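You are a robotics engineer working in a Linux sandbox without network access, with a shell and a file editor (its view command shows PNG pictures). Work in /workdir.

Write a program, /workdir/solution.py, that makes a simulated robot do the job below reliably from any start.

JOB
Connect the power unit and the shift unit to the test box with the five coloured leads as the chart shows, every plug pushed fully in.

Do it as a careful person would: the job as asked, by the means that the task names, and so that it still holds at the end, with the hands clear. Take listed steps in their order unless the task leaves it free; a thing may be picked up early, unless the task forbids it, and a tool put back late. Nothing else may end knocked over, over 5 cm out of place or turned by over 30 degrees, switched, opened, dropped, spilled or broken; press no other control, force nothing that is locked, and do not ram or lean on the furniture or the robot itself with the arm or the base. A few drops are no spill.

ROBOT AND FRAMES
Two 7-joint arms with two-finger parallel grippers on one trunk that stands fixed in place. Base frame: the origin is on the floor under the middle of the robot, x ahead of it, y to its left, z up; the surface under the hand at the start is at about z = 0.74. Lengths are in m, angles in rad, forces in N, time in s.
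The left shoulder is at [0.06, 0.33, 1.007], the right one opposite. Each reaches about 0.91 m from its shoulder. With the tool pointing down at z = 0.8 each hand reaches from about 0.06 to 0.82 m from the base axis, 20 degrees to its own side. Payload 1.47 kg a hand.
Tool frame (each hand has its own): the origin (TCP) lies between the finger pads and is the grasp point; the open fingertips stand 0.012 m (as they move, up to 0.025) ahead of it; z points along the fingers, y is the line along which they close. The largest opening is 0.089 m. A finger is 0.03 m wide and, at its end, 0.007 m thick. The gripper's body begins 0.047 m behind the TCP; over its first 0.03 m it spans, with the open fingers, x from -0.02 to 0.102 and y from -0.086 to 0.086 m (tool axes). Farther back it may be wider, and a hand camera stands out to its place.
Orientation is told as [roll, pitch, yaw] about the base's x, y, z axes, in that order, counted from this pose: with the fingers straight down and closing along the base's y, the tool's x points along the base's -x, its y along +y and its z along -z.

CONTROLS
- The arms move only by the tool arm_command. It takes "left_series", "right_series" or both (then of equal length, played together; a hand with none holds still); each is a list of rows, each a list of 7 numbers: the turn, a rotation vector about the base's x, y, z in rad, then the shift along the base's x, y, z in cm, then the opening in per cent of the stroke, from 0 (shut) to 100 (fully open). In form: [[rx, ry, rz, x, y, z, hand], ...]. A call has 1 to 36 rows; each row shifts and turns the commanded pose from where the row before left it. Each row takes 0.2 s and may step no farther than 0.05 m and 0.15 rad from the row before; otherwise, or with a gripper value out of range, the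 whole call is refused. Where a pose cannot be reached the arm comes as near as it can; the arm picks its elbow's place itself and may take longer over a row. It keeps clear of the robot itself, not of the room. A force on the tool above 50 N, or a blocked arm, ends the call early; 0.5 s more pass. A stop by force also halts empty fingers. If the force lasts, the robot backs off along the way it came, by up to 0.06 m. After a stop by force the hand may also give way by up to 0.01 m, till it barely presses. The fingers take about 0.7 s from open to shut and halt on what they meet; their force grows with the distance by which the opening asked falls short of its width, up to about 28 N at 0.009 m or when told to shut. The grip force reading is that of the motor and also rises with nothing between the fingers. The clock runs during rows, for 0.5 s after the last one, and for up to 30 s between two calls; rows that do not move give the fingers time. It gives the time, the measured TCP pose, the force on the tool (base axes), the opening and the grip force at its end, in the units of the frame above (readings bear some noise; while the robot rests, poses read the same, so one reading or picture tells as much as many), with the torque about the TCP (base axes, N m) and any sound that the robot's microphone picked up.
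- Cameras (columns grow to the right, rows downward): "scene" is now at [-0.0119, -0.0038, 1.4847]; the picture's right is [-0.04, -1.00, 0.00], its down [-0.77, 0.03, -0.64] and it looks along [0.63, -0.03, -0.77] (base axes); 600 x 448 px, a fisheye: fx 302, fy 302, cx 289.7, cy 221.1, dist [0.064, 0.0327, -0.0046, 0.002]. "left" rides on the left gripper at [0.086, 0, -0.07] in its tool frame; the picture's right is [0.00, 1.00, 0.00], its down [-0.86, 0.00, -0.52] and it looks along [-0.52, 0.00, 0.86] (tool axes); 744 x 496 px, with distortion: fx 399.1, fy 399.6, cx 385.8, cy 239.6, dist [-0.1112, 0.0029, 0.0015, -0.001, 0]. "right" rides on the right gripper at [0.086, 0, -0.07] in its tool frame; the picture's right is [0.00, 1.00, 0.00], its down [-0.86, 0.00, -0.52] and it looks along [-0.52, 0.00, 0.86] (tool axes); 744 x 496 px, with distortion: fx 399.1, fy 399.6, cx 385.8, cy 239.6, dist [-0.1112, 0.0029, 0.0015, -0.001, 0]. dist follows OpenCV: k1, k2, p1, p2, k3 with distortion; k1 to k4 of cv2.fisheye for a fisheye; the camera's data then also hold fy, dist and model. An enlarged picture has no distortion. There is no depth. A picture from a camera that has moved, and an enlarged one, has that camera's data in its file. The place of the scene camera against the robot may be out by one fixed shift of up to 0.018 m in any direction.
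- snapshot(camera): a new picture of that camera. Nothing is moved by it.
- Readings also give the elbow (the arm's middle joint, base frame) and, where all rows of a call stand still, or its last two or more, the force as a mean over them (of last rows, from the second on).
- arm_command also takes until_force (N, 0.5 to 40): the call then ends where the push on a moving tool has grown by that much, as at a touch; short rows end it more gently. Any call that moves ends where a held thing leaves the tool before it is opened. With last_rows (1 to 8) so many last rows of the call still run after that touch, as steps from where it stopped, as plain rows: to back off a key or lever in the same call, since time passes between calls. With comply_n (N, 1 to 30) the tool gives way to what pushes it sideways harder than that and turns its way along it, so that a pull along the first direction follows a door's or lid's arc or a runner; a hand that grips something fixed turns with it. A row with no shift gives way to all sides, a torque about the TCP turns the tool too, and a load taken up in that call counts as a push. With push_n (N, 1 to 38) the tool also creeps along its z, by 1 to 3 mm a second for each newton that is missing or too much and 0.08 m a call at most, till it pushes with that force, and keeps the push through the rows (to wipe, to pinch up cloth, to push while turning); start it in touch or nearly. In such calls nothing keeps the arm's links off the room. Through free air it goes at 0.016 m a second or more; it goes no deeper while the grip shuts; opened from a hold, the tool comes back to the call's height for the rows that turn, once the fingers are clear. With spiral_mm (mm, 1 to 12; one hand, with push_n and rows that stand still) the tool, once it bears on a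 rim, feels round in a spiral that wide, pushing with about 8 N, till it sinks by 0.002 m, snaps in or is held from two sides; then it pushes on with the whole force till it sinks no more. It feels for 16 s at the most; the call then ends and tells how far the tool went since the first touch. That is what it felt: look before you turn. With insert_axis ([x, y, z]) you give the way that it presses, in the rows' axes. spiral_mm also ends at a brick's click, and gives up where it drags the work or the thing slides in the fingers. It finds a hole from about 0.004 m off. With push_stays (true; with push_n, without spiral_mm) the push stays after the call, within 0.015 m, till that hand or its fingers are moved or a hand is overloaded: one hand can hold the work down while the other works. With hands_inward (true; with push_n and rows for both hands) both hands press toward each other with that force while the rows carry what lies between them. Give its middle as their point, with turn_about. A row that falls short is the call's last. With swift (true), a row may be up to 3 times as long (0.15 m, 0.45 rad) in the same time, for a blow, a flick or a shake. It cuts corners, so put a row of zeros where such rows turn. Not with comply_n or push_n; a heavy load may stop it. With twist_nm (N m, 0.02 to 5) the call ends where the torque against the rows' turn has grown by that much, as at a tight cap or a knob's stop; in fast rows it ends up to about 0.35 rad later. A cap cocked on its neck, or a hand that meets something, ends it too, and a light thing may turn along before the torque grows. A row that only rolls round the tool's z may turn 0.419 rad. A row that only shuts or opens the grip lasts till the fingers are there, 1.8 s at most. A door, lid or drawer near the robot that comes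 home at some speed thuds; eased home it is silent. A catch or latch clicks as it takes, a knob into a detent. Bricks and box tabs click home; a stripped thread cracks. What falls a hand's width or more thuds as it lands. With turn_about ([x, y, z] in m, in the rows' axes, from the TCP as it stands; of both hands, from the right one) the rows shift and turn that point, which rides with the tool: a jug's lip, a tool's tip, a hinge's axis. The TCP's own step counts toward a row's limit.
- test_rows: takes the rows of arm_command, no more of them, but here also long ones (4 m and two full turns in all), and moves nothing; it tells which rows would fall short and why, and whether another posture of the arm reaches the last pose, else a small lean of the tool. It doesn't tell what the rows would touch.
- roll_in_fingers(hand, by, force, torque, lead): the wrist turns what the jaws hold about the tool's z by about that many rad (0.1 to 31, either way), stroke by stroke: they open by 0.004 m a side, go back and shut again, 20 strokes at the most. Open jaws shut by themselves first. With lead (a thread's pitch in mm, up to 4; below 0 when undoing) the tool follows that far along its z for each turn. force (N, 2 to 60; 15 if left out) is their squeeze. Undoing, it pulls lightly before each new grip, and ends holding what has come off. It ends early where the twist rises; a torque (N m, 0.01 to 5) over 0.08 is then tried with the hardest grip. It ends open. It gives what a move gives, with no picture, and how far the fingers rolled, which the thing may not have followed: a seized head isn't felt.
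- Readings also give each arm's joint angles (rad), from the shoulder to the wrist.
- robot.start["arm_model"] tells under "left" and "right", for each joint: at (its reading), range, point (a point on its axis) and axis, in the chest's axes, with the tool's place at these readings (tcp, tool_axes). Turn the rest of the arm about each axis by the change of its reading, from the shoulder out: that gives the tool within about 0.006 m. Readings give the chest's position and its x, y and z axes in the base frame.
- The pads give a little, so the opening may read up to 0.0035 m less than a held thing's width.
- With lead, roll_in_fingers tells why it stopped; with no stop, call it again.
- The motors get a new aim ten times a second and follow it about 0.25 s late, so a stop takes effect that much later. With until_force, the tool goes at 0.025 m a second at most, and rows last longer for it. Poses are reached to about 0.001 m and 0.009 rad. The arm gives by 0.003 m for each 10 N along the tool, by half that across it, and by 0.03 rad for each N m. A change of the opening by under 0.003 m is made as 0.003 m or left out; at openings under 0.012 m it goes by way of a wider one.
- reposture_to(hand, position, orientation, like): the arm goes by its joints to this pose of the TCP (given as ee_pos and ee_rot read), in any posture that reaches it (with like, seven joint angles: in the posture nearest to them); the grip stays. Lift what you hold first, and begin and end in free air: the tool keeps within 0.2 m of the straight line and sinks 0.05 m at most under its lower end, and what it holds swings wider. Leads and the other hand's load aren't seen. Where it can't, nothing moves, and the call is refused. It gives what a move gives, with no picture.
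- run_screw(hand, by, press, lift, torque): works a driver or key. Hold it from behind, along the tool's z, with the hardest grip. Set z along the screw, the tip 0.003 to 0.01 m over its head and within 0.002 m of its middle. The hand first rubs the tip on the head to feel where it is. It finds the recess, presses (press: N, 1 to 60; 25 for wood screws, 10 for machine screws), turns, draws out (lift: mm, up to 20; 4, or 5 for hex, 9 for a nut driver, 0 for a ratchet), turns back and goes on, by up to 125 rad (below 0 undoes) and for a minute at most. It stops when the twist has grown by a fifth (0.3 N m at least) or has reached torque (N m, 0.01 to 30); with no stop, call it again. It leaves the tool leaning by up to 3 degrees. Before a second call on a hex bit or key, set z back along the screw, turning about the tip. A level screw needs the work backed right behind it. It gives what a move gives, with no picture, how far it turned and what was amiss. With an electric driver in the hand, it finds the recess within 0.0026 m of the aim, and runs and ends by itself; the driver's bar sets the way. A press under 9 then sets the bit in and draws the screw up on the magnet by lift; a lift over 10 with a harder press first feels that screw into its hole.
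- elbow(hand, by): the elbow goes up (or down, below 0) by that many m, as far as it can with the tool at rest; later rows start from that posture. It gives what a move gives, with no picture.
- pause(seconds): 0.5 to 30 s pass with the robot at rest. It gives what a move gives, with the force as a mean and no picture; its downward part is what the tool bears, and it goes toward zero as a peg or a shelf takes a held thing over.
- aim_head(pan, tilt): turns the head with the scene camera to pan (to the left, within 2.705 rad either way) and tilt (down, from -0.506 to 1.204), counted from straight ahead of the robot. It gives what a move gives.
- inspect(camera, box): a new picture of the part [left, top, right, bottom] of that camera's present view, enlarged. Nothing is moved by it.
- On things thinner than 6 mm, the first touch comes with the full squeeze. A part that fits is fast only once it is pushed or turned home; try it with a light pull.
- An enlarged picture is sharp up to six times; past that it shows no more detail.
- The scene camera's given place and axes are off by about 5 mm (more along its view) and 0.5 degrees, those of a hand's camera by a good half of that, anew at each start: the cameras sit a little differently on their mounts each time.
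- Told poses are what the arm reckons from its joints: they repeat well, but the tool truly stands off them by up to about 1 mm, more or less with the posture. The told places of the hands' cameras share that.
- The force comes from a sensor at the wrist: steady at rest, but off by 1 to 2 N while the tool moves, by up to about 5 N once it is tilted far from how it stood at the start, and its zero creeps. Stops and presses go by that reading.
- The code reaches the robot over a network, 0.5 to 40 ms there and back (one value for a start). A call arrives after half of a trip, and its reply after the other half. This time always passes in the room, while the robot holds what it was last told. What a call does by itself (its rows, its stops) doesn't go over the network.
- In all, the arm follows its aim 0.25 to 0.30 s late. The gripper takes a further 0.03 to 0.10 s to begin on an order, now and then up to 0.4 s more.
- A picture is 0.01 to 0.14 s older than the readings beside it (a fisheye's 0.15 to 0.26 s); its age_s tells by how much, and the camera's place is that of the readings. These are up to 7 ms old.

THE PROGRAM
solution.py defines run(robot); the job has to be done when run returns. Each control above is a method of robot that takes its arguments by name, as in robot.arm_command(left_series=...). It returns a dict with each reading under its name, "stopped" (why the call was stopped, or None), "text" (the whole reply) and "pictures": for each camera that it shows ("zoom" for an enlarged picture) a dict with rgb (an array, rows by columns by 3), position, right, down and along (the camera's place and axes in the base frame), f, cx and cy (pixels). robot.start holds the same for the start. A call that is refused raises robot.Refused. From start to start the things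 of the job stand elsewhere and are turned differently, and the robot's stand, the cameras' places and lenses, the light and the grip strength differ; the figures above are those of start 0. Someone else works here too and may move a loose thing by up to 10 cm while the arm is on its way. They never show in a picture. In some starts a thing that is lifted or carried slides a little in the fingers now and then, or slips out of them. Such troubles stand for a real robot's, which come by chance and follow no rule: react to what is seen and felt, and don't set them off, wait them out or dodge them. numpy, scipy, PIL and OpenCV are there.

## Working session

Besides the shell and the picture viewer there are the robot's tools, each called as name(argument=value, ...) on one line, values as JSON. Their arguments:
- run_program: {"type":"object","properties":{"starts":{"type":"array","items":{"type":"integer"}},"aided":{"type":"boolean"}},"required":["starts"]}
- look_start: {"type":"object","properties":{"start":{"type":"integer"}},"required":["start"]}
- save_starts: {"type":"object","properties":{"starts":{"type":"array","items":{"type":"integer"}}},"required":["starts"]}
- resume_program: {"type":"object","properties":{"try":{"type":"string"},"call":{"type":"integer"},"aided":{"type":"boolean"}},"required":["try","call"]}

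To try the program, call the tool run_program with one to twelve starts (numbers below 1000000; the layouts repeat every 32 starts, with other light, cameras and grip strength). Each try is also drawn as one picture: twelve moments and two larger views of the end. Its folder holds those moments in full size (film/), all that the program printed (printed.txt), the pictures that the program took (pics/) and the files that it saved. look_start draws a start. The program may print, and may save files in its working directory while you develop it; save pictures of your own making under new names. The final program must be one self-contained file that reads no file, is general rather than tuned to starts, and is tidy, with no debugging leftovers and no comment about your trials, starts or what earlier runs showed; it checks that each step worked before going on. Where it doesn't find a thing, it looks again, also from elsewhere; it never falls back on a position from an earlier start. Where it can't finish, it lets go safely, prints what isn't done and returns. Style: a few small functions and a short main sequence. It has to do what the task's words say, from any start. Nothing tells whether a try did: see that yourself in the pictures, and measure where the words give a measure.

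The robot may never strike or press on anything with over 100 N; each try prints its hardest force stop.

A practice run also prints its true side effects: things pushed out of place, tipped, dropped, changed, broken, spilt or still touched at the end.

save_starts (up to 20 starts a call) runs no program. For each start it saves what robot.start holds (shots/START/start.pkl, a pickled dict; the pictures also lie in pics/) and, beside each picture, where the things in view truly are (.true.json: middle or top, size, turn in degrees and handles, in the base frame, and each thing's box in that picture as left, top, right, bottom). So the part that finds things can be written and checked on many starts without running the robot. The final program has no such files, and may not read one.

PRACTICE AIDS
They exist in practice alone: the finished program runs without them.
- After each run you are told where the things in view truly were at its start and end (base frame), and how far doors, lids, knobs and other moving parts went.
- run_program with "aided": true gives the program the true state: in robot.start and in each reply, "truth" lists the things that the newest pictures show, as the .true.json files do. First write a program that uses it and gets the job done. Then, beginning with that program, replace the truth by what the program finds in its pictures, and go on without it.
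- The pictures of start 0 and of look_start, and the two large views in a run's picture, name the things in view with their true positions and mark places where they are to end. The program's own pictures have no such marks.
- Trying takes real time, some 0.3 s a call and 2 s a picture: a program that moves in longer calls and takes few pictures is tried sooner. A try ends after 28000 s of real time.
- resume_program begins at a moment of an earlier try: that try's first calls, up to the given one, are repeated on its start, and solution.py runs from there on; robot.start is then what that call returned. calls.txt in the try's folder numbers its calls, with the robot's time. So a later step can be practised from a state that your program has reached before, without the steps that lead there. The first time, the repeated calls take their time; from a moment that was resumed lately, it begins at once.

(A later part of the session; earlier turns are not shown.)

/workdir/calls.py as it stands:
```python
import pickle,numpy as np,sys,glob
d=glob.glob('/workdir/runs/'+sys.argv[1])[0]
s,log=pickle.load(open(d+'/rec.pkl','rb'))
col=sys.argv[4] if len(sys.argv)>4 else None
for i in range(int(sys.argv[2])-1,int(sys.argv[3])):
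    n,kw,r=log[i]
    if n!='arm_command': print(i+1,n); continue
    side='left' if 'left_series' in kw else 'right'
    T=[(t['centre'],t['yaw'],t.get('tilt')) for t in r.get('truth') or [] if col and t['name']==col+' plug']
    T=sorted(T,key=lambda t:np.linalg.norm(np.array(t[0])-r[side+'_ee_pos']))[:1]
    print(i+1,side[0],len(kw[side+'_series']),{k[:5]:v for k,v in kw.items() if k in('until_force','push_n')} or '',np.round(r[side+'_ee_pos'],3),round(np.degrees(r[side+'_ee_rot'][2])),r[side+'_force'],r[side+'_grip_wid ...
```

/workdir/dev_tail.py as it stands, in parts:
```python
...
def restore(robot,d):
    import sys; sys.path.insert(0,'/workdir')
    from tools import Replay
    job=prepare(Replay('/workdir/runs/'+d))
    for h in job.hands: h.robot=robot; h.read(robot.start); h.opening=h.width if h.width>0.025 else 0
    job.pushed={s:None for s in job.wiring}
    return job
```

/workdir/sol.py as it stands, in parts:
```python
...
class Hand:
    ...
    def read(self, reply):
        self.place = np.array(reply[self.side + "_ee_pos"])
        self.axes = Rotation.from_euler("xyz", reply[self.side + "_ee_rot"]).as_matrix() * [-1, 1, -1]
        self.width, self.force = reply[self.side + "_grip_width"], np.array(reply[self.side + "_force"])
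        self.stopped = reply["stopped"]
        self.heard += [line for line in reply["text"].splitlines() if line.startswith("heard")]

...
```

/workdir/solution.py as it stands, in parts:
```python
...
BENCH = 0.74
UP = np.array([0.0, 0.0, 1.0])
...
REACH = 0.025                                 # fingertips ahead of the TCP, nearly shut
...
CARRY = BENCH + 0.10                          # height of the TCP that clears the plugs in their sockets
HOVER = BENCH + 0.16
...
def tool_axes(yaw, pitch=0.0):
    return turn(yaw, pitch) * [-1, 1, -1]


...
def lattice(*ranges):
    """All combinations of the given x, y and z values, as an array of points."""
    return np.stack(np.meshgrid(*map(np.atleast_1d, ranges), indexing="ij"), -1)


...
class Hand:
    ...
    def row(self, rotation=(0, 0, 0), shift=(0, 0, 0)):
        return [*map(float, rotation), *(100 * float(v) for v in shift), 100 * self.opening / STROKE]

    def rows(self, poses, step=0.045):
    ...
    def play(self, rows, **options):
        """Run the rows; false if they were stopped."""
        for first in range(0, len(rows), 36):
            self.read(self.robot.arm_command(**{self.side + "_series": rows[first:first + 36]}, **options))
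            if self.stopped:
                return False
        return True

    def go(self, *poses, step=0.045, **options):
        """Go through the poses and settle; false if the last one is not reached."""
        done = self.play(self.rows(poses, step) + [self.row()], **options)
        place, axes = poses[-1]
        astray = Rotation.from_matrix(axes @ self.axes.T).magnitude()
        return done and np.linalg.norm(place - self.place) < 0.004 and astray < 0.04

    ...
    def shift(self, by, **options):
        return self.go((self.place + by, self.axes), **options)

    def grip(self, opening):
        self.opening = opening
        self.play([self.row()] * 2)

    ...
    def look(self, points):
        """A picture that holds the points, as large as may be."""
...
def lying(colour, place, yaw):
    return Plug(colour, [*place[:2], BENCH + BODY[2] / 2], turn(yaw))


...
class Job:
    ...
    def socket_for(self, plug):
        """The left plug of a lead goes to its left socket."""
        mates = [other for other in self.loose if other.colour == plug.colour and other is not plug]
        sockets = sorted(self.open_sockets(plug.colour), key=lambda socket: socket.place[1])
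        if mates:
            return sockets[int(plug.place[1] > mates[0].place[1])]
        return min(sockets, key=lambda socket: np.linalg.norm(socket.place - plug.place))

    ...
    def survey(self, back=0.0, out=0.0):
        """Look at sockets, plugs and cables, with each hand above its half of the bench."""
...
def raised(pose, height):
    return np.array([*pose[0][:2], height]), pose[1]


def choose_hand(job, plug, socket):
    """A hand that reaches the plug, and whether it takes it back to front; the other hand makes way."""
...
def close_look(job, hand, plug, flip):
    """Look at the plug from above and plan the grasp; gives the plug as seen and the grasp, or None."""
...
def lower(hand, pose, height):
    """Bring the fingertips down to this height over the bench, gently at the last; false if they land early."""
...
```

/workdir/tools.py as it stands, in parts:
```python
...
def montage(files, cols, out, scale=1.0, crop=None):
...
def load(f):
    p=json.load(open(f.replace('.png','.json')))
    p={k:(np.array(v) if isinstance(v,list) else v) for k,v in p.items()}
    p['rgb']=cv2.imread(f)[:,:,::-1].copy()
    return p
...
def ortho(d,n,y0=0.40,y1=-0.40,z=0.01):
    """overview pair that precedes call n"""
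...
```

View /workdir/view/a.png

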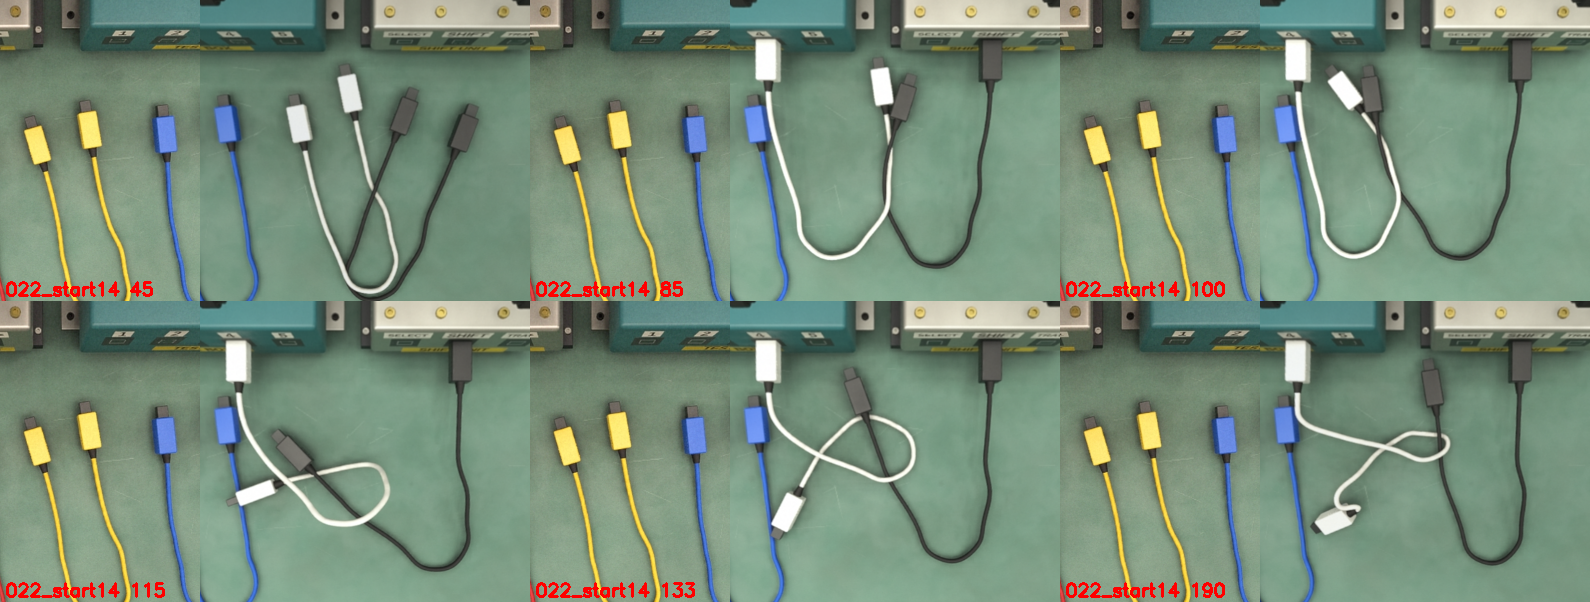

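View /workdir/view/b.png

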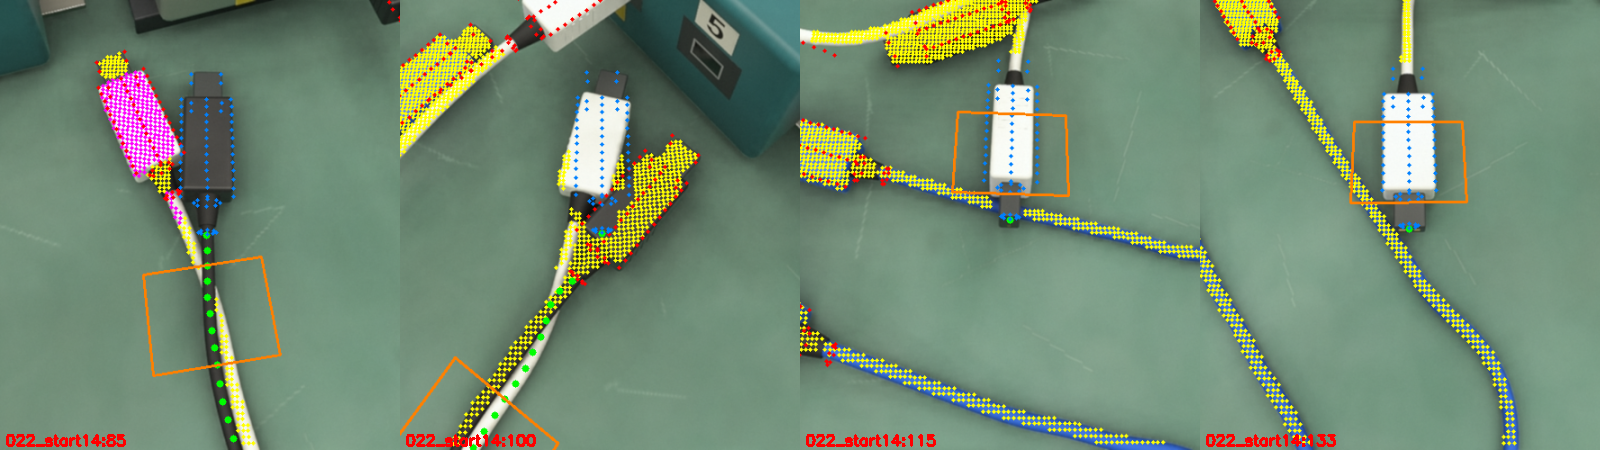

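```bash
cd /workdir && python3 brief.py 022 1 | sed 's/the force on the tool changed by as much as was asked; the commanded pose now lies o[^|]*/TOUCH /g' | cut -c1-250 | head -24; cat dev_tail.py build.sh
```

```text
== runs/022_start1
3 white right [-0.052 -0.115] 2 -> -0.295 105 | grasp (85, -38.0, -0.0, [6.0, -12.0], 'MOVE') 15 | down 0.002 TOUCH | swept [ 0.1 -0.3] None | width 0.0
4 white right [-0.066 -0.072] 32 -> -0.295 122 | close [-0.2 -0.8] 0.1 0.83 d=[0.4 0.9 1. ] dyaw=0 tilt=86 | grasp (87, -38.0, -0.0, [-0.0, 18.0], 'MOVE') 14 | swept [ 1. -0.4] None | width 0.0
5 white right [-0.049 -0.106] 15 -> -0.295 139 | close [ 0.1 -0.4] 0.1 0.84 d=[-0.5 0.3 1. ] dyaw=-1 tilt=87 | grasp (91, -48.0, -1.0, [6.0, -18.0], 'MOVE') 13 | swept [ 0.3 -0.1] None | width 0.0
6 white right [-0.064 -0.073] 37 -> -0.295 156 | close [ 0.6 -1.3] 0.9 0.81 d=[-0.8 1.1 1. ] dyaw=0 tilt=84 | grasp (89, -43.0, 0.0, [-0.0, 18.0], 'MOVE') 15 | swept [-0.3 -0. ] None | down -0.000 TOUCH | width 0.0
9 white right [-0.033 -0.111] 18 -> -0.295 214 | grasp (85, -38.0, 0.0, [6.0, -12.0], 'MOVE') 15 | down 0.002 TOUCH | swept [-0.1 0.1] None | down 0.003 TOUCH | width 0.002 | park [ 0.354 -0.099] 17 0.031 | hung TOUCH | hung TOUCH | hung TOUCH | chec
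10 white left [-0.008 -0.026] 64 -> -0.045 237 | close [-28. -11.8] 33.8 0.73 d=[-11. 2.3 12. ] dyaw=63 tilt=54 | check blue 1.6 3.1 0.68 d=[-2. -0.8 1.2] dyaw=4 tilt=87 | check white 2.3 21.0 0.42 d=[ -0.1 -16.4 -22.8] dyaw=161 tilt=54 | check black
11 blue right [-0.063  -0.231] -38 -> -0.195 247 | check blue 2.0 2.8 0.68 d=[-2. -0.8 1.2] dyaw=4 tilt=88 | check white 2.8 21.5 0.42 d=[ -0.1 -16.4 -22.8] dyaw=161 tilt=54 | check black -35.2 -7.4 -0.08 d=[ -5.5 140.3 -30.6] dyaw=11 tilt=75
12 black right [-0.015 -0.095] -82 -> -0.245 268 | close [ 5.5 -1.3] 5.3 0.09 d=[-3.1 -3.1 5. ] dyaw=88 tilt=75 | check blue 1.8 2.8 0.67 d=[-2. -0.8 1.2] dyaw=4 tilt=88 | check white 2.1 21.3 0.43 d=[ -0.1 -16.4 -22.8] dyaw=161 tilt=54 | check black
15 yellow left [-0.063  0.178] -19 -> 0.207 298 | check white 2.4 22.0 0.42 d=[ -0.1 -16.4 -22.8] dyaw=161 tilt=54 | check black -49.3 -7.4 -0.05 d=[ -5.5 140.3 -30.6] dyaw=11 tilt=75
16 yellow left [-0.081  0.125] -22 -> 0.091 319 | check blue 2.1 3.8 0.68 d=[-2. -0.8 1.2] dyaw=4 tilt=88 | check white 2.7 21.5 0.43 d=[ -0.1 -16.4 -22.8] dyaw=161 tilt=54 | check black -54.2 -59.6 0.0 d=[ -5.5 140.3 -30.6] dyaw=11 tilt=75
17 red left [-0.073  0.280] -37 -> 0.045 340 | check blue 2.4 2.4 0.7 d=[-2. -0.8 1.2] dyaw=4 tilt=89 | check white 3.0 19.4 0.31 d=[ -0.1 -16.4 -23.8] dyaw=157 tilt=55 | check black -46.2 -5.3 -0.07 d=[ -6.5 140.3 -31.6] dyaw=12 tilt=79
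18 red left [-0.055  0.260] 48 -> 0.263 361 | check blue 2.1 2.7 0.7 d=[-2. -0.8 1.2] dyaw=4 tilt=89 | check white 2.4 18.9 0.31 d=[ -0.1 -16.4 -23.8] dyaw=157 tilt=55 | check black -32.9 -57.7 0.0 d=[ -6.5 140.3 -31.6] dyaw=12 tilt=79
19 black right [-0.013 -0.022] 76 -> -0.245 382 | close [ 1.1 -19.1] -33.9 -0.1 d=[-76.9 -42.4 4. ] dyaw=-30 tilt=79 | check blue 2.2 3.0 0.7 d=[-2. -0.8 1.2] dyaw=4 tilt=89 | check white -14.8 6.5 -0.09 d=[ -0.1 -16.4 -23.8] dyaw=157 tilt=55 | check
20 white right [-0.007 -0.051] -78 -> -0.045 392 | close [12.1 -5.3] -20.5 0.2 d=[-8.7 -2.1 11. ] dyaw=-104 tilt=55 | check blue 2.2 2.7 0.7 d=[-2. -0.8 1.2] dyaw=4 tilt=89 | check white -1.5 26.6 0.2 d=[ -0.1 -16.4 -23.8] dyaw=157 tilt=55 | check bl
21 black right [-0.016 -0.096] -80 -> -0.245 402 | close [ 4.5 -1.1] 5.0 0.07 d=[-2.8 -3.4 4. ] dyaw=87 tilt=79 | check blue 2.0 2.8 0.71 d=[-2. -0.8 1.2] dyaw=4 tilt=89 | check white 2.7 19.3 0.31 d=[ -0.1 -16.4 -23.8] dyaw=157 tilt=55 | check black
22 white right [-0.007 -0.051] -78 -> -0.045 412 | close [12.9 -5.9] -21.0 0.21 d=[-9.2 -1.6 11. ] dyaw=-104 tilt=55 | check blue 2.1 3.1 0.7 d=[-2. -0.8 1.2] dyaw=4 tilt=89 | check white 2.3 19.4 0.31 d=[ -0.1 -16.4 -23.8] dyaw=157 tilt=55 | check b
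23 black right [-0.013  -0.022] 75 -> -0.245 422 | close [ 0.8 11.3] 10.7 -0.04 d=[-91.6 -10.8 4. ] dyaw=-74 tilt=79 | check blue 2.6 2.8 0.7 d=[-2. -0.8 1.2] dyaw=4 tilt=89 | check white -13.7 8.2 -0.09 d=[ -0.1 -16.4 -23.8] dyaw=157 tilt=55 | check
24 white right [-0.008  -0.051] -79 -> -0.045 432 | close [14.1 -6.1] -20.7 0.22 d=[-10.3 -1.5 11. ] dyaw=-104 tilt=55 | check blue 2.3 2.8 0.71 d=[-2. -0.8 1.2] dyaw=4 tilt=89 | check white 2.9 19.4 0.31 d=[ -0.1 -16.4 -23.8] dyaw=157 tilt=55 | chec
26 black right [-0.015 -0.096] -80 -> -0.245 452 | close [ 3.7 -1.8] 4.9 0.08 d=[-2.4 -3.1 4. ] dyaw=87 tilt=79 | check blue 2.2 2.9 0.7 d=[-2. -0.8 1.2] dyaw=4 tilt=89 | check white -14.6 6.6 -0.09 d=[ -0.1 -16.4 -23.8] dyaw=157 tilt=55 | check blac
28 white right [-0.008 -0.051] -78 -> -0.045 472 | close [19.6 -1. ] 21.5 0.37 d=[-17.4 -0.8 11. ] dyaw=-146 tilt=55 | check blue 2.3 2.9 0.7 d=[-2. -0.8 1.2] dyaw=4 tilt=89 | check white -0.4 24.7 0.26 d=[ -0.1 -16.4 -23.8] dyaw=157 tilt=55 | check 
29 black right [-0.013 -0.022] 76 -> -0.245 482 | close [ 0.4 11.5] 11.0 -0.02 d=[-91. -10.5 4. ] dyaw=-75 tilt=79 | check blue 2.3 2.7 0.7 d=[-2. -0.8 1.2] dyaw=4 tilt=89 | check white -0.6 26.3 0.21 d=[ -0.1 -16.4 -23.8] dyaw=157 tilt=55 | check bl
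30 black right [-0.016 -0.095] -81 -> -0.245 492 | close [ 4.5 -1.6] 5.3 0.07 d=[-2.4 -2.9 4. ] dyaw=87 tilt=79 | check blue 2.5 2.9 0.7 d=[-2. -0.8 1.2] dyaw=4 tilt=89 | check white -1.6 26.1 0.19 d=[ -0.1 -16.4 -23.8] dyaw=157 tilt=55
31 black right [-0.013 -0.022] 75 -> -0.245 502 | close [ 3.6 11.4] 10.8 -0.04 d=[-94.1 -11.1 4. ] dyaw=-74 tilt=79 | check blue 2.1 2.8 0.7 d=[-2. -0.8 1.2] dyaw=4 tilt=89 | check white -14.7 6.6 -0.09 d=[ -0.1 -16.4 -23.8] dyaw=157 tilt=55 | check 

# ======== development wrapper
import pickle as _pickle, time as _time, traceback as _tb
class _Rec:
    def __init__(s, robot):
        s._r=robot; s.start=robot.start; s.Refused=robot.Refused; s.log=[]; s.n=0
        s.truth=robot.start.get('truth')
    def __getattr__(s,name):
        f=getattr(s._r,name)
        def call(**kw):
            s.n+=1
            r=f(**kw)
            if r.get('truth'): s.truth=r['truth']
            q=dict(r); q['pictures']={c:{k:v for k,v in p.items() if k!='rgb'} for c,p in r['pictures'].items()}
            s.log.append((name,kw,q))
            return r
        return call
_run=run
def run(robot):
    global REC
    np.set_printoptions(precision=4,suppress=True,linewidth=200)
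    REC=rec=_Rec(robot)
    import io,sys
    out=sys.stdout; f=open('log.txt','w'); sys.stdout=f
    t=_time.process_time()
    try: _run(rec)
    except Exception:
        _tb.print_exc(file=f); _tb.print_exc(file=out)
    finally:
        print('cpu',_time.process_time()-t)
        sys.stdout=out; f.close()
        _pickle.dump((robot.start,rec.log),open('rec.pkl','wb'))
        print(''.join(l for l in open('log.txt') if l.startswith('!'))[-600:])
def truth_of(plug):
    ts=[t for t in (REC.truth or []) if t['name']==plug.colour+' plug']
    if not ts: return ''
    mid=plug.world([0.006,0,0])
    t=min(ts,key=lambda t:np.linalg.norm(mid-t['centre']))
    return 'truth d=%s dyaw=%.0f tilt=%s'%(np.round(1000*(np.array(t['centre'])-mid)@plug.axes,1),np.degrees(wrapped(np.radians(t['yaw']+90)-plug.frame.yaw)),t.get('tilt'))
def restore(robot,d):
    import sys; sys.path.insert(0,'/workdir')
    from tools import Replay
    job=prepare(Replay('/workdir/runs/'+d))
    for h in job.hands: h.robot=robot; h.read(robot.start); h.opening=h.width if h.width>0.025 else 0
    job.pushed={s:None for s in job.wiring}
    return job
#!/bin/bash
cd /workdir
cat src/[0-9]*.py > sol.py
if [ "$1" = final ]; then grep -v '# DEBUG$' sol.py > solution.py; else cat sol.py dev_tail.py > solution.py; fi
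python3 -c "import solution"
```

```bash
cd /workdir && python3 t13.py 022_start1:105 022_start1:122 022_start1:156 022_start1:214 >/dev/null; cp view/a.png view/b.png; python3 -c "
from tools import *
montage([ortho('022_start1',n,0.2,-0.33) for n in (45,66,86,105,214,237)],3,'view/a.png')
"
```

```text
(no output)
```

View /workdir/view/a.png

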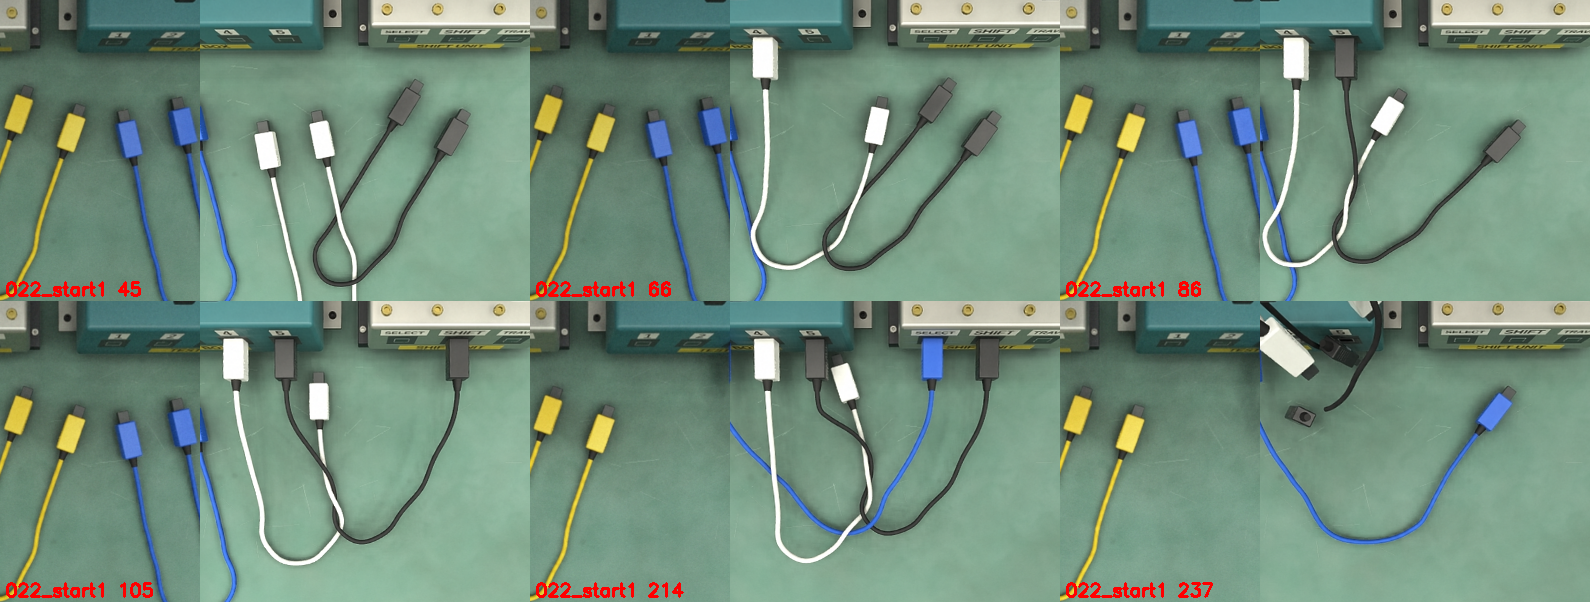

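View /workdir/view/b.png

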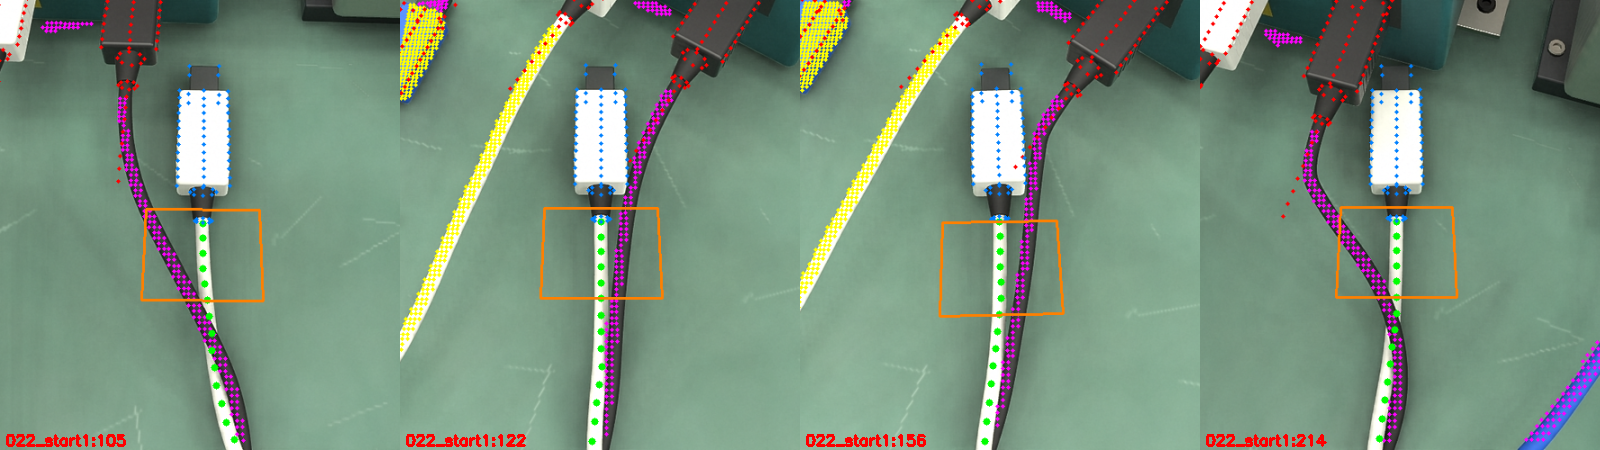

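```bash
cd /workdir && cat > exp_tail.py <<'E'
def where(plug):
    ts=[t for t in (REC.truth or []) if t['name']==plug.colour+' plug']
    t=min(ts,key=lambda t:np.linalg.norm(plug.place-t['centre']))
    return np.array(t['centre']),t['yaw'],t.get('tilt')
def _run(robot):
    job=restore(robot,'022_start1')
    job.pushed={}
    job.survey()
    tests=[(2,(-0.04,0),0),(4,(0,0.03),0),(2,(0,-0.03),0),(4,(-0.03,-0.02),0.4),(8,(-0.04,0),0)]
    plugs=[max((p for p in job.loose if p.colour==c),key=lambda p:s*p.place[1]) for c,s in (('red',1),('yellow',1),('black',-1),('white',-1),('blue',1))]
    for plug,(force,d,dyaw) in zip(plugs,tests):
        hand,flip=choose_hand(job,plug,job.socket_for(plug))
        plug,_=close_look(job,hand,plug,0)
        a=where(plug)
        pose=plug.place,tool_axes(plug.frame.yaw)
        hand.opening=0
        hand.go(raised(pose,CARRY))
        lower(hand,pose,0.012)
        z=hand.place[2]
        way=plug.axes@[*d,0]
        hand.play([hand.row()]*2+hand.rows([(hand.place+way,tool_axes(plug.frame.yaw+dyaw))],0.005)+[hand.row()],push_n=force)
        f=hand.force; z2=hand.place[2]; st=hand.stopped
        moved=(hand.place-plug.place)@plug.axes
        hand.go(raised((hand.place,hand.axes),HOVER)); hand.grip(0.03)
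        hand.look(lattice([-0.1,0.1],[-0.1,0.1],0)+plug.place)
        b=where(plug.moved(way))
        print('!',plug.colour,force,d,'hand',(1000*moved[:2]).round(),'plug',(1000*(b[0]-a[0])@plug.axes).round(),a[1],b[1:],round(z-BENCH-REACH,4),round(z2-BENCH-REACH,4),f,st)
E
sed -i 's/\[-600:\]/[-1200:]/' dev_tail.py
./build.sh && cat exp_tail.py >> solution.py
```

```text
(no output)
```

resume_program(try="022_start1", call=40, aided=true)

```text
start 1: the program ran to its end; ended at 131 s after 54 calls; force stops 1, the hardest at 50 N; side effects: none; picture: runs/023_start1/film.png
truly, at the start (base frame, m): red lead middle [0.33, 0.372, 0.743]; red plug middle [0.442, 0.321, 0.747], turned -128.0 degrees; red plug middle [0.408, 0.276, 0.747], turned -128.0 degrees; yellow lead middle [0.296, 0.19, 0.743]; yellow plug middle [0.418, 0.177, 0.747], turned -109.0 degrees; yellow plug middle [0.399, 0.124, 0.747], turned -109.0 degrees; blue lead middle [0.282, 0.014, 0.743]; blue plug middle [0.406, 0.014, 0.747], turned -77.0 degrees; blue plug middle [0.393, 0.068, 0.747], turned -77.0 degrees; white lead middle [0.267, -0.114, 0.744]; white plug middle [0.39, -0.117, 0.748], turned -78.0 degrees; white plug middle [0.379, -0.062, 0.747], turned -80.0 degrees; black lead middle [0.304, -0.166, 0.744]; black plug middle [0.392, -0.252, 0.747], turned -120.0 degrees; black plug middle [0.422, -0.204, 0.747], turned -122.0 degrees
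truly, at the end (base frame, m): red lead middle [0.322, 0.374, 0.743]; red plug middle [0.43, 0.331, 0.747], turned -130.0 degrees; red plug middle [0.408, 0.276, 0.747], turned -128.0 degrees; yellow lead middle [0.297, 0.193, 0.743]; yellow plug middle [0.422, 0.188, 0.747], turned -108.0 degrees; yellow plug middle [0.399, 0.124, 0.747], turned -109.0 degrees; blue lead middle [0.275, 0.007, 0.743]; blue plug middle [0.405, 0.014, 0.747], turned -77.0 degrees; blue plug middle [0.376, 0.061, 0.747], turned -80.0 degrees; white lead middle [0.266, -0.115, 0.744]; white plug middle [0.388, -0.121, 0.747], turned -79.0 degrees; white plug middle [0.379, -0.062, 0.747], turned -80.0 degrees; black lead middle [0.303, -0.169, 0.744]; black plug middle [0.388, -0.26, 0.747], turned -122.0 degrees; black plug middle [0.422, -0.204, 0.747], turned -122.0 degrees
! red 2 (-0.04, 0) hand [-40.  -1.] plug [-16.   1.   0.] -128.0 (-130.0, 90) 0.013 0.0131 [0.6 0.2 2.6] None
! yellow 4 (0, 0.03) hand [-0. 29.] plug [ 0. 12.  0.] -109.0 (-108.0, 90) 0.0133 0.0125 [0.1 0.5 0.9] None
! black 2 (0, -0.03) hand [ -0. -30.] plug [ 1. -9.  0.] -120.0 (-122.0, 90) 0.0135 0.0133 [-0.2 -0.2  0.1] None
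! white 4 (-0.03, -0.02) hand [-14.  -7.] plug [-3. -4. -1.] -78.0 (-79.0, 88) 0.0135 0.0136 [-0.2  0.2  0.5] stopped in row 7 (right hand): the force on the tool passed its limit at 50 N (the readings are from after the stop); the commanded pose is now the measured one
! blue 8 (-0.04, 0) hand [-36.  -2.] plug [-18.  -3.   0.] -77.0 (-80.0, 90) 0.0135 0.0134 [3.9 0.2 6.6] None
```

```bash
cd /workdir && python3 calls.py 022_start1 215 234 | cut -c1-170; cat > t15.py <<'E'
# how the mate moves when the first plug of a lead goes in
import re,glob,numpy as np
np.set_printoptions(precision=2,suppress=True,linewidth=200)
rows=[]
for d in sorted(glob.glob('runs/01[379]_*')+glob.glob('runs/022_*')):
    txt=open(d+'/log.txt').read().split('PLUG ')
    def loose(b):
        return [(m[1],np.array([float(m[2]),float(m[3])]),float(m[4])) for m in re.finditer(r'loose (\w+) \[\s*(\S+)\s+(\S+?)\s*\] (-?\d+)',b)]
    for a,b in zip(txt,txt[1:]):
        m=re.match(r'(\w+) (\w+) \[\s*(\S+)\s+(\S+?)\s*\] (-?\d+) -> (\S+)',b)
        if not m or 'snap' not in b: continue
        p=np.array([float(m[3]),float(m[4])]); A=loose(a); B=loose(b)
        own=[x for x in A if x[0]==m[1]]; new=[x for x in B if x[0]==m[1]]
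        others=[min([np.linalg.norm(x[1]-y[1]) for y in B if y[0]==x[0]],default=0) for x in A if x[0]!=m[1]]
        if len(own)==2 and len(new)==1:
            mate=max(own,key=lambda x:np.linalg.norm(x[1]-p)); s=np.sign(mate[1][1]-p[1])
            rows.append((s*(float(m[6])-p[1]),-p[0],s*float(m[5]),s*(new[0][1][1]-mate[1][1]),new[0][1][0]-mate[1][0],s*(new[0][2]-mate[2]),max(others,default=0)))
R=np.array(rows); print(len(R))
for lo,hi in ((-.3,-.15),(-.15,-.08),(-.08,-.03),(-.03,.0),(0,.03),(.03,.08),(.08,.3)):
    r=R[(R[:,0]>=lo)&(R[:,0]<hi)]
    if len(r): print((lo,hi),len(r),'out mm',1000*r[:,3].mean().round(3),1000*r[:,3].std().round(3),'fwd',1000*r[:,4].mean().round(3),1000*r[:,4].std().round(3),'yaw',r[:,5].mean().round(),r[:,5].std().round(),'others>1cm',(r[:,6]>0.01).sum())
X=np.c_[np.ones(len(R)),R[:,:3]]
for k in (3,4,5):
    c=np.linalg.lstsq(X,R[:,k],rcond=None)[0]; print(k,np.array2string(c,precision=4),(R[:,k]-X@c).std(),R[:,k].std())
E
python3 t15.py
```

```text
215 r 5  [ 0.441 -0.113  0.9  ] 18 [-0.1, 0.2, -0.2] 0.0255 
216 inspect
217 r 3  [ 0.415 -0.133  0.841] 17 [-0.3, 0.1, -0.3] 0.0 
218 r 11 {'until': 3.5} [ 0.416 -0.133  0.778] 17 [-0.1, -0.2, 0.6] 0.0 d): the force on the tool changed by as mu
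219 r 5 {'until': 3.5} [ 0.406 -0.123  0.778] 17 [0.4, -0.4, -0.1] 0.0 
220 r 2  [ 0.406 -0.123  0.778] 17 [0.1, -0.7, -0.3] 0.016 
221 r 9 {'until': 3.5} [ 0.407 -0.123  0.769] 18 [0.1, -0.4, 1.2] 0.016 ): the force on the tool changed by as muc
222 r 2  [ 0.407 -0.123  0.769] 18 [0.0, 0.2, 0.6] 0.0023 
223 r 5 {'until': 5} [ 0.32  -0.112  0.77 ] 17 [3.6, -0.3, 0.1] 0.0023 
224 r 2  [ 0.32  -0.111  0.769] 17 [3.9, -1.3, 1.4] 0.03 
225 r 5 {'until': 3} [ 0.32  -0.111  0.786] 17 [3.5, -0.3, -1.3] 0.03 ): the force on the tool changed by as muc
226 r 2  [ 0.324 -0.113  0.786] 16 [10.2, -3.0, -2.6] 0.0555 
227 r 4 {'until': 3} [ 0.326 -0.115  0.794] 17 [6.0, -1.3, -2.0] 0.0562 ): the force on the tool changed by as muc
228 r 2  [ 0.332 -0.118  0.793] 16 [12.4, -3.5, -4.7] 0.0806 
229 r 4 {'until': 3} [ 0.335 -0.12   0.796] 16 [8.0, -2.1, -3.7] 0.0832 ): the force on the tool changed by as muc
230 l 9  [0.445 0.16  0.978] 0 [-0.8, 0.3, -0.5] 0.0889 
231 r 6  [ 0.442 -0.158  0.978] 0 [0.7, -0.1, -1.0] 0.0889  heard: pop, pop, pop, pop, thud
232 inspect
233 inspect
234 inspect
123
(-0.3, -0.15) 35 out mm -28.0 22.0 fwd -2.0 11.0 yaw 49.0 17.0 others>1cm 4
(-0.15, -0.08) 17 out mm -11.0 12.0 fwd 5.0 21.0 yaw 27.0 45.0 others>1cm 3
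(-0.08, -0.03) 26 out mm 3.0 7.0 fwd 10.0 10.0 yaw 21.0 19.0 others>1cm 6
(-0.03, 0.0) 19 out mm 11.0 10.0 fwd 18.0 18.0 yaw 13.0 16.0 others>1cm 4
(0, 0.03) 24 out mm 24.0 16.0 fwd 37.0 20.0 yaw 8.0 12.0 others>1cm 2
(0.08, 0.3) 2 out mm 17.0 6.0 fwd 26.0 16.0 yaw -44.0 4.0 others>1cm 1
3 [-0.0052  0.2143  0.249   0.0003] 0.01366122862556467 0.024653378577506872
4 [-0.0113  0.1264  0.4181  0.0001] 0.013319085313721406 0.021034158816885952
5 [ -18.8583 -232.0262  307.1946   -0.4237] 17.68831953922825 28.77239333142753
```

```bash
cd /workdir && python3 - <<'E'
s=open('exp_tail.py').read()
s=s.replace("tests=[(2,(-0.04,0),0),(4,(0,0.03),0),(2,(0,-0.03),0),(4,(-0.03,-0.02),0.4),(8,(-0.04,0),0)]","tests=[(0.0005,(-0.04,0),0.005),(0.001,(0,0.02),0.002),(0.002,(0,-0.02),0.005),(0.001,(-0.04,-0.015),0.002),(0.003,(-0.04,0),0.005)]")
s=s.replace("hand.play([hand.row()]*2+hand.rows([(hand.place+way,tool_axes(plug.frame.yaw+dyaw))],0.005)+[hand.row()],push_n=force)","hand.shift(-force*UP); f0=hand.force; hand.shift(way,step=dyaw,until_force=8)")
s=s.replace(",f,st)",",f0,f,st and st[28:60])")
open('exp_tail.py','w').write(s)
E
./build.sh && cat exp_tail.py >> solution.py
```

```text
(no output)
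```

resume_program(try="022_start1", call=40, aided=true)

```text
start 1: the program ran to its end; ended at 134 s after 59 calls; force stops 1, the hardest at 50 N; side effects: none; picture: runs/024_start1/film.png
truly, at the start (base frame, m): red lead middle [0.33, 0.372, 0.743]; red plug middle [0.442, 0.321, 0.747], turned -128.0 degrees; red plug middle [0.408, 0.276, 0.747], turned -128.0 degrees; yellow lead middle [0.296, 0.19, 0.743]; yellow plug middle [0.418, 0.177, 0.747], turned -109.0 degrees; yellow plug middle [0.399, 0.124, 0.747], turned -109.0 degrees; blue lead middle [0.282, 0.014, 0.743]; blue plug middle [0.406, 0.014, 0.747], turned -77.0 degrees; blue plug middle [0.393, 0.068, 0.747], turned -77.0 degrees; white lead middle [0.267, -0.114, 0.744]; white plug middle [0.39, -0.117, 0.748], turned -78.0 degrees; white plug middle [0.379, -0.062, 0.747], turned -80.0 degrees; black lead middle [0.304, -0.166, 0.744]; black plug middle [0.392, -0.252, 0.747], turned -120.0 degrees; black plug middle [0.422, -0.204, 0.747], turned -122.0 degrees
truly, at the end (base frame, m): red lead middle [0.322, 0.374, 0.743]; red plug middle [0.43, 0.331, 0.747], turned -130.0 degrees; red plug middle [0.408, 0.276, 0.747], turned -128.0 degrees; yellow lead middle [0.298, 0.195, 0.743]; yellow plug middle [0.424, 0.193, 0.747], turned -107.0 degrees; yellow plug middle [0.399, 0.124, 0.747], turned -109.0 degrees; blue lead middle [0.281, 0.014, 0.743]; blue plug middle [0.406, 0.014, 0.747], turned -77.0 degrees; blue plug middle [0.391, 0.066, 0.747], turned -78.0 degrees; white lead middle [0.262, -0.116, 0.744]; white plug middle [0.379, -0.124, 0.747], turned -77.0 degrees; white plug middle [0.379, -0.062, 0.747], turned -79.0 degrees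; black lead middle [0.298, -0.173, 0.744]; black plug middle [0.386, -0.263, 0.747], turned -125.0 degrees; black plug middle [0.419, -0.203, 0.747], turned -117.0 degrees
! red 0.0005 (-0.04, 0) hand [-41.   0.] plug [-16.   1.   0.] -128.0 (-130.0, 90) 0.0132 0.0131 [0.1 0.2 0.1] [ 1.6 -0.4  2.8] None
! yellow 0.001 (0, 0.02) hand [ 1. 20.] plug [ 0. 17.  0.] -109.0 (-107.0, 90) 0.0131 0.013 [-0.7  0.6  2.7] [-0.3 -1.3  2.6] None
! black 0.002 (0, -0.02) hand [  1. -18.] plug [  0. -13.   0.] -120.0 (-125.0, 90) 0.0135 0.0137 [-5.6 -2.2 12.4] [1.3 2.3 5.8] None
! white 0.001 (-0.04, -0.015) hand [-19.  -7.] plug [-12.  -5.  -1.] -78.0 (-77.0, 88) 0.0135 0.0135 [-1.  -0.6  3.2] [0.  0.2 0.2] d): the force on the tool passed
! blue 0.003 (-0.04, 0) hand [-3. -0.] plug [-2. -1.  0.] -77.0 (-78.0, 90) 0.0135 0.0136 [-2.4  2.3  8.4] [ 0.3  0.  -0.2] : the force on the tool changed
```

```bash
cd /workdir && python3 - <<'E'
import pickle,numpy as np
np.set_printoptions(precision=3,suppress=True,linewidth=200)
for d in ('023_start1','024_start1'):
    s,log=pickle.load(open('runs/'+d+'/rec.pkl','rb'))
    k=[i for i,(n,kw,r) in enumerate(log) if r.get('stopped') and '50 N' in r['stopped']][0]
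    for n,kw,r in log[k-3:k+2]:
        if n=='arm_command': print(r['time'],len(kw['right_series']),np.array(r['right_ee_pos']),np.array(r['right_ee_rot']),np.array(r['right_joint angles']),r['right_force'],r['right_moment'],r['right_grip_width'],(r['stopped'] or '')[:60])
    print([l for l in log[k][2]['text'].splitlines() if not l.startswith(('left','right','chest','head','time'))])
E
```

```text
105.5 3 [ 0.385 -0.119  0.84 ] [0.003 0.003 0.206] [ 1.573 -0.112 -1.004  2.513 -0.141  0.695 -2.667] [0.0, 0.2, 0.1] [-0.04, -0.01, 0.0] 0.0 
109.7 11 [ 0.384 -0.12   0.778] [ 0.    -0.004  0.206] [ 1.573  0.187 -0.956  2.552  0.321  0.499 -3.007] [-0.1, 0.2, 0.4] [-0.01, -0.04, 0.0] 0.0 stopped in row 10 (right hand): the force on the tool change
111.6 11 [ 0.372 -0.13   0.779] [ 0.    -0.004  0.379] [ 1.414  0.094 -0.82   2.609  0.152  0.469 -3.061] [-0.2, 0.2, 0.5] [-0.02, -0.01, 0.0] 0.0 stopped in row 7 (right hand): the force on the tool passed 
112.9 4 [ 0.373 -0.13   0.901] [ 0.    -0.005  0.377] [ 1.342 -0.333 -0.75   2.494 -0.288  0.911 -2.723] [-0.4, 0.1, 0.0] [-0.01, -0.05, 0.0] 0.0 
['stops so far: 1, the hardest at 50 N', 'stopped in row 7 (right hand): the force on the tool passed its limit at 50 N (the readings are from after the stop); the commanded pose is now the measured one']
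107.6 3 [ 0.384 -0.119  0.84 ] [-0.004 -0.002  0.202] [ 1.625 -0.126 -1.052  2.517 -0.178  0.695 -2.63 ] [0.3, 0.2, 0.0] [-0.03, 0.03, 0.0] 0.0 
111.7 11 [ 0.384 -0.12   0.778] [ 0.004 -0.002  0.211] [ 1.585  0.192 -0.969  2.548  0.337  0.504 -3.028] [0.0, 0.2, 0.3] [-0.02, 0.0, -0.01] 0.0 stopped in row 10 (right hand): the force on the tool change
112.6 2 [ 0.384 -0.12   0.778] [0.004 0.    0.211] [ 1.583  0.194 -0.969  2.548  0.339  0.506 -3.028] [-1.0, -0.6, 3.2] [-0.03, 0.05, -0.01] 0.0 
115.5 23 [ 0.367 -0.13   0.778] [0.004 0.    0.211] [ 1.642  0.106 -1.037  2.623  0.208  0.471 -2.93 ] [0.0, 0.2, 0.2] [-0.02, 0.02, 0.0] 0.0 stopped in row 12 (right hand): the force on the tool passed
116.8 4 [ 0.368 -0.131  0.9  ] [ 0.004 -0.003  0.211] [ 1.513 -0.417 -0.906  2.499 -0.401  0.944 -2.459] [0.4, -0.1, -0.1] [0.01, 0.07, -0.01] 0.0 
['stops so far: 1, the hardest at 50 N', 'stopped in row 12 (right hand): the force on the tool passed its limit at 50 N (the readings are from after the stop); the commanded pose is now the measured one']
```

```bash
cd /workdir && cat > exp_tail.py <<'E'
def where(plug):
    ts=[t for t in (REC.truth or []) if t['name']==plug.colour+' plug']
    t=min(ts,key=lambda t:np.linalg.norm(plug.place-t['centre']))
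    return np.array(t['centre']),t['yaw'],t.get('tilt')
def _run(robot):
    job=restore(robot,'022_start1')
    job.pushed={}
    job.survey()
    plug=max((p for p in job.loose if p.colour=='white'),key=lambda p:-p.place[1])
    hand,flip=choose_hand(job,plug,job.socket_for(plug))
    plug,_=close_look(job,hand,plug,0)
    pose=plug.place,tool_axes(plug.frame.yaw)
    hand.opening=0
    hand.go(raised(pose,CARRY))
    lower(hand,pose,0.012)
    hand.shift(-0.001*UP)
    way=plug.axes@[-0.04,-0.015,0]
    for k in range(12):
        hand.play([hand.row(shift=way/24)]*2)
        print('!',(1000*(hand.place-plug.place)@plug.axes).round(1),hand.force,(hand.stopped or '')[28:50])
        if k in (0,4,5,6) or hand.stopped: hand.look(lattice([-0.04,0.04],[-0.04,0.04],0)+plug.place)
        if hand.stopped: break
    hand.go(raised((hand.place,hand.axes),HOVER))
E
./build.sh && cat exp_tail.py >> solution.py
```

```text
(no output)
```

resume_program(try="022_start1", call=40, aided=true)

```text
start 1: the program ran to its end; ended at 81 s after 28 calls; force stops 0; side effects: none; picture: runs/025_start1/film.png
truly, at the start (base frame, m): red lead middle [0.33, 0.372, 0.743]; red plug middle [0.442, 0.321, 0.747], turned -128.0 degrees; red plug middle [0.408, 0.276, 0.747], turned -128.0 degrees; yellow lead middle [0.296, 0.19, 0.743]; yellow plug middle [0.418, 0.177, 0.747], turned -109.0 degrees; yellow plug middle [0.399, 0.124, 0.747], turned -109.0 degrees; blue lead middle [0.282, 0.014, 0.743]; blue plug middle [0.406, 0.014, 0.747], turned -77.0 degrees; blue plug middle [0.393, 0.068, 0.747], turned -77.0 degrees; white lead middle [0.267, -0.114, 0.744]; white plug middle [0.39, -0.117, 0.748], turned -78.0 degrees; white plug middle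 [0.379, -0.062, 0.747], turned -80.0 degrees; black lead middle [0.304, -0.166, 0.744]; black plug middle [0.392, -0.252, 0.747], turned -120.0 degrees; black plug middle [0.422, -0.204, 0.747], turned -122.0 degrees
truly, at the end (base frame, m): red lead middle [0.33, 0.372, 0.743]; red plug middle [0.442, 0.321, 0.747], turned -128.0 degrees; red plug middle [0.408, 0.276, 0.747], turned -128.0 degrees; yellow lead middle [0.296, 0.19, 0.743]; yellow plug middle [0.418, 0.177, 0.747], turned -109.0 degrees; yellow plug middle [0.399, 0.124, 0.747], turned -109.0 degrees; blue lead middle [0.282, 0.014, 0.743]; blue plug middle [0.406, 0.014, 0.747], turned -77.0 degrees; blue plug middle [0.393, 0.068, 0.747], turned -77.0 degrees; white lead middle [0.25, -0.113, 0.744]; white plug middle [0.357, -0.14, 0.747], turned -79.0 degrees; white plug middle [0.379, -0.062, 0.747], turned -79.0 degrees; black lead middle [0.292, -0.178, 0.744]; black plug middle [0.392, -0.252, 0.747], turned -119.0 degrees; black plug middle [0.411, -0.2, 0.747], turned -112.0 degrees
! [-1.9 -1.4 31.4] [1.2 0.9 2.9] 
! [-5.4 -2.7 31.4] [1.3 0.8 2.7] 
! [-8.7 -4.2 31.2] [1.4 0.6 3.2] 
! [-11.9  -5.2  31.4] [1.7 0.7 3.1] 
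! [-15.5  -6.7  31.6] [ 1.5 -0.2  2.7] 
! [-18.8  -7.6  31.4] [1.  0.2 4.1] 
! [-22.1  -8.9  31.3] [2.  0.3 3.3] 
! [-25.2 -10.7  31.5] [1.6 1.3 2.9] 
! [-28.9 -11.9  31.3] [1.5 1.  2.9] 
! [-31.8 -12.9  31.3] [1.4 0.5 3. ] 
! [-35.5 -14.1  31.4] [1.5 0.8 3.4] 
! [-39.1 -15.7  31.5] [1.  0.4 3.1]
```

```bash
cd /workdir && cat > exp_tail.py <<'E'
def where(plug):
    ts=[t for t in (REC.truth or []) if t['name']==plug.colour+' plug']
    t=min(ts,key=lambda t:np.linalg.norm(plug.place-t['centre']))
    return np.array(t['centre']),t['yaw'],t.get('tilt')
def _run(robot):
    job=restore(robot,'022_start1')
    job.pushed={}
    job.survey()
    rng=np.random.default_rng(1); res={}
    for n,plug in enumerate(sorted(job.loose,key=lambda p:p.place[1])):
        hand,flip=choose_hand(job,plug,job.socket_for(plug))
        plug,_=close_look(job,hand,plug,0)
        ang=np.pi+rng.uniform(-1.2,1.2); way=plug.axes@[0.025*np.cos(ang),0.02*np.sin(ang),0]
        for k in range(4):
            c,yaw,_=where(plug); plug=lying(plug.colour,c,np.radians(yaw+90)); plug=plug.moved(-0.006*plug.axes[:,0])
            pose=plug.place,tool_axes(plug.frame.yaw)
            hand.opening=0
            hand.go(raised(pose,BENCH+0.06))
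            lower(hand,pose,0.012)
            hand.shift(-0.001*UP); f0=hand.force[2]
            mode=(k+n)%4; st=None; p0=hand.place
            if mode==0: hand.shift(way,step=0.001); st=hand.stopped
            elif mode==1: hand.shift(way,step=0.002); st=hand.stopped
            elif mode==2: hand.shift(way,step=0.001,until_force=7); st=hand.stopped
            else:
                for j in range(8):
                    hand.play([hand.row(shift=way/16)]*2); st=hand.stopped
                    if st: break
            moved=hand.place-p0
            hand.go(raised((hand.place,hand.axes),BENCH+0.08))
            hand.look(lattice([-0.1,0.1],[-0.1,0.1],0)+plug.place)
            b=where(plug.moved(way))
            res.setdefault(mode,[]).append('%.2f/%.0f%s'%((b[0]-c)@moved/(moved@moved),f0,'' if not st else '!50' if '50 N' in st else '!'))
            plug=plug.moved(b[0]-c); way=-way
        hand.go(raised((hand.place,hand.axes),HOVER))
    for m in sorted(res): print('!',m,*res[m])
E
./build.sh && cat exp_tail.py >> solution.py
```

```text
(no output)
```

resume_program(try="022_start1", call=40, aided=true)

```text
start 1: the program ran to its end; ended at 544 s after 364 calls; force stops 2, the hardest at 50 N; side effects: none; picture: runs/026_start1/film.png
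truly, at the start (base frame, m): red lead middle [0.33, 0.372, 0.743]; red plug middle [0.442, 0.321, 0.747], turned -128.0 degrees; red plug middle [0.408, 0.276, 0.747], turned -128.0 degrees; yellow lead middle [0.296, 0.19, 0.743]; yellow plug middle [0.418, 0.177, 0.747], turned -109.0 degrees; yellow plug middle [0.399, 0.124, 0.747], turned -109.0 degrees; blue lead middle [0.282, 0.014, 0.743]; blue plug middle [0.406, 0.014, 0.747], turned -77.0 degrees; blue plug middle [0.393, 0.068, 0.747], turned -77.0 degrees; white lead middle [0.267, -0.114, 0.744]; white plug middle [0.39, -0.117, 0.748], turned -78.0 degrees; white plug middle [0.379, -0.062, 0.747], turned -80.0 degrees; black lead middle [0.304, -0.166, 0.744]; black plug middle [0.392, -0.252, 0.747], turned -120.0 degrees; black plug middle [0.422, -0.204, 0.747], turned -122.0 degrees
truly, at the end (base frame, m): red lead middle [0.333, 0.372, 0.743]; red plug middle [0.446, 0.319, 0.747], turned -127.0 degrees; red plug middle [0.407, 0.276, 0.747], turned -129.0 degrees; yellow lead middle [0.297, 0.188, 0.743]; yellow plug middle [0.421, 0.178, 0.747], turned -108.0 degrees; yellow plug middle [0.399, 0.124, 0.747], turned -110.0 degrees; blue lead middle [0.287, 0.014, 0.743]; blue plug middle [0.408, 0.011, 0.747], turned -77.0 degrees; blue plug middle [0.4, 0.073, 0.747], turned -75.0 degrees; white lead middle [0.265, -0.115, 0.744]; white plug middle [0.382, -0.108, 0.747], turned -71.0 degrees; white plug middle [0.381, -0.069, 0.747], turned -82.0 degrees; black lead middle [0.297, -0.168, 0.744]; black plug middle [0.394, -0.249, 0.747], turned -119.0 degrees; black plug middle [0.412, -0.199, 0.747], turned -120.0 degrees
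! 0 0.65/4 0.98/6 0.86/4 0.82/3 0.96/5 0.97/3 1.04/3 1.01/3 0.94/3 0.96/3
! 1 0.69/4 0.86/4 0.79/4!50 0.96/3 0.91/3 0.96/3 0.89/3 0.76/3 0.87/3 0.87/3
! 2 0.70/7! 1.02/6!50 0.89/4 0.83/3 0.73/3 1.02/3 0.95/3 0.93/4! 0.96/3 1.01/3
! 3 0.76/5 0.97/4 0.97/4 1.03/3 1.02/3 0.74/3 1.02/3 1.01/2 0.96/3 0.97/3
```

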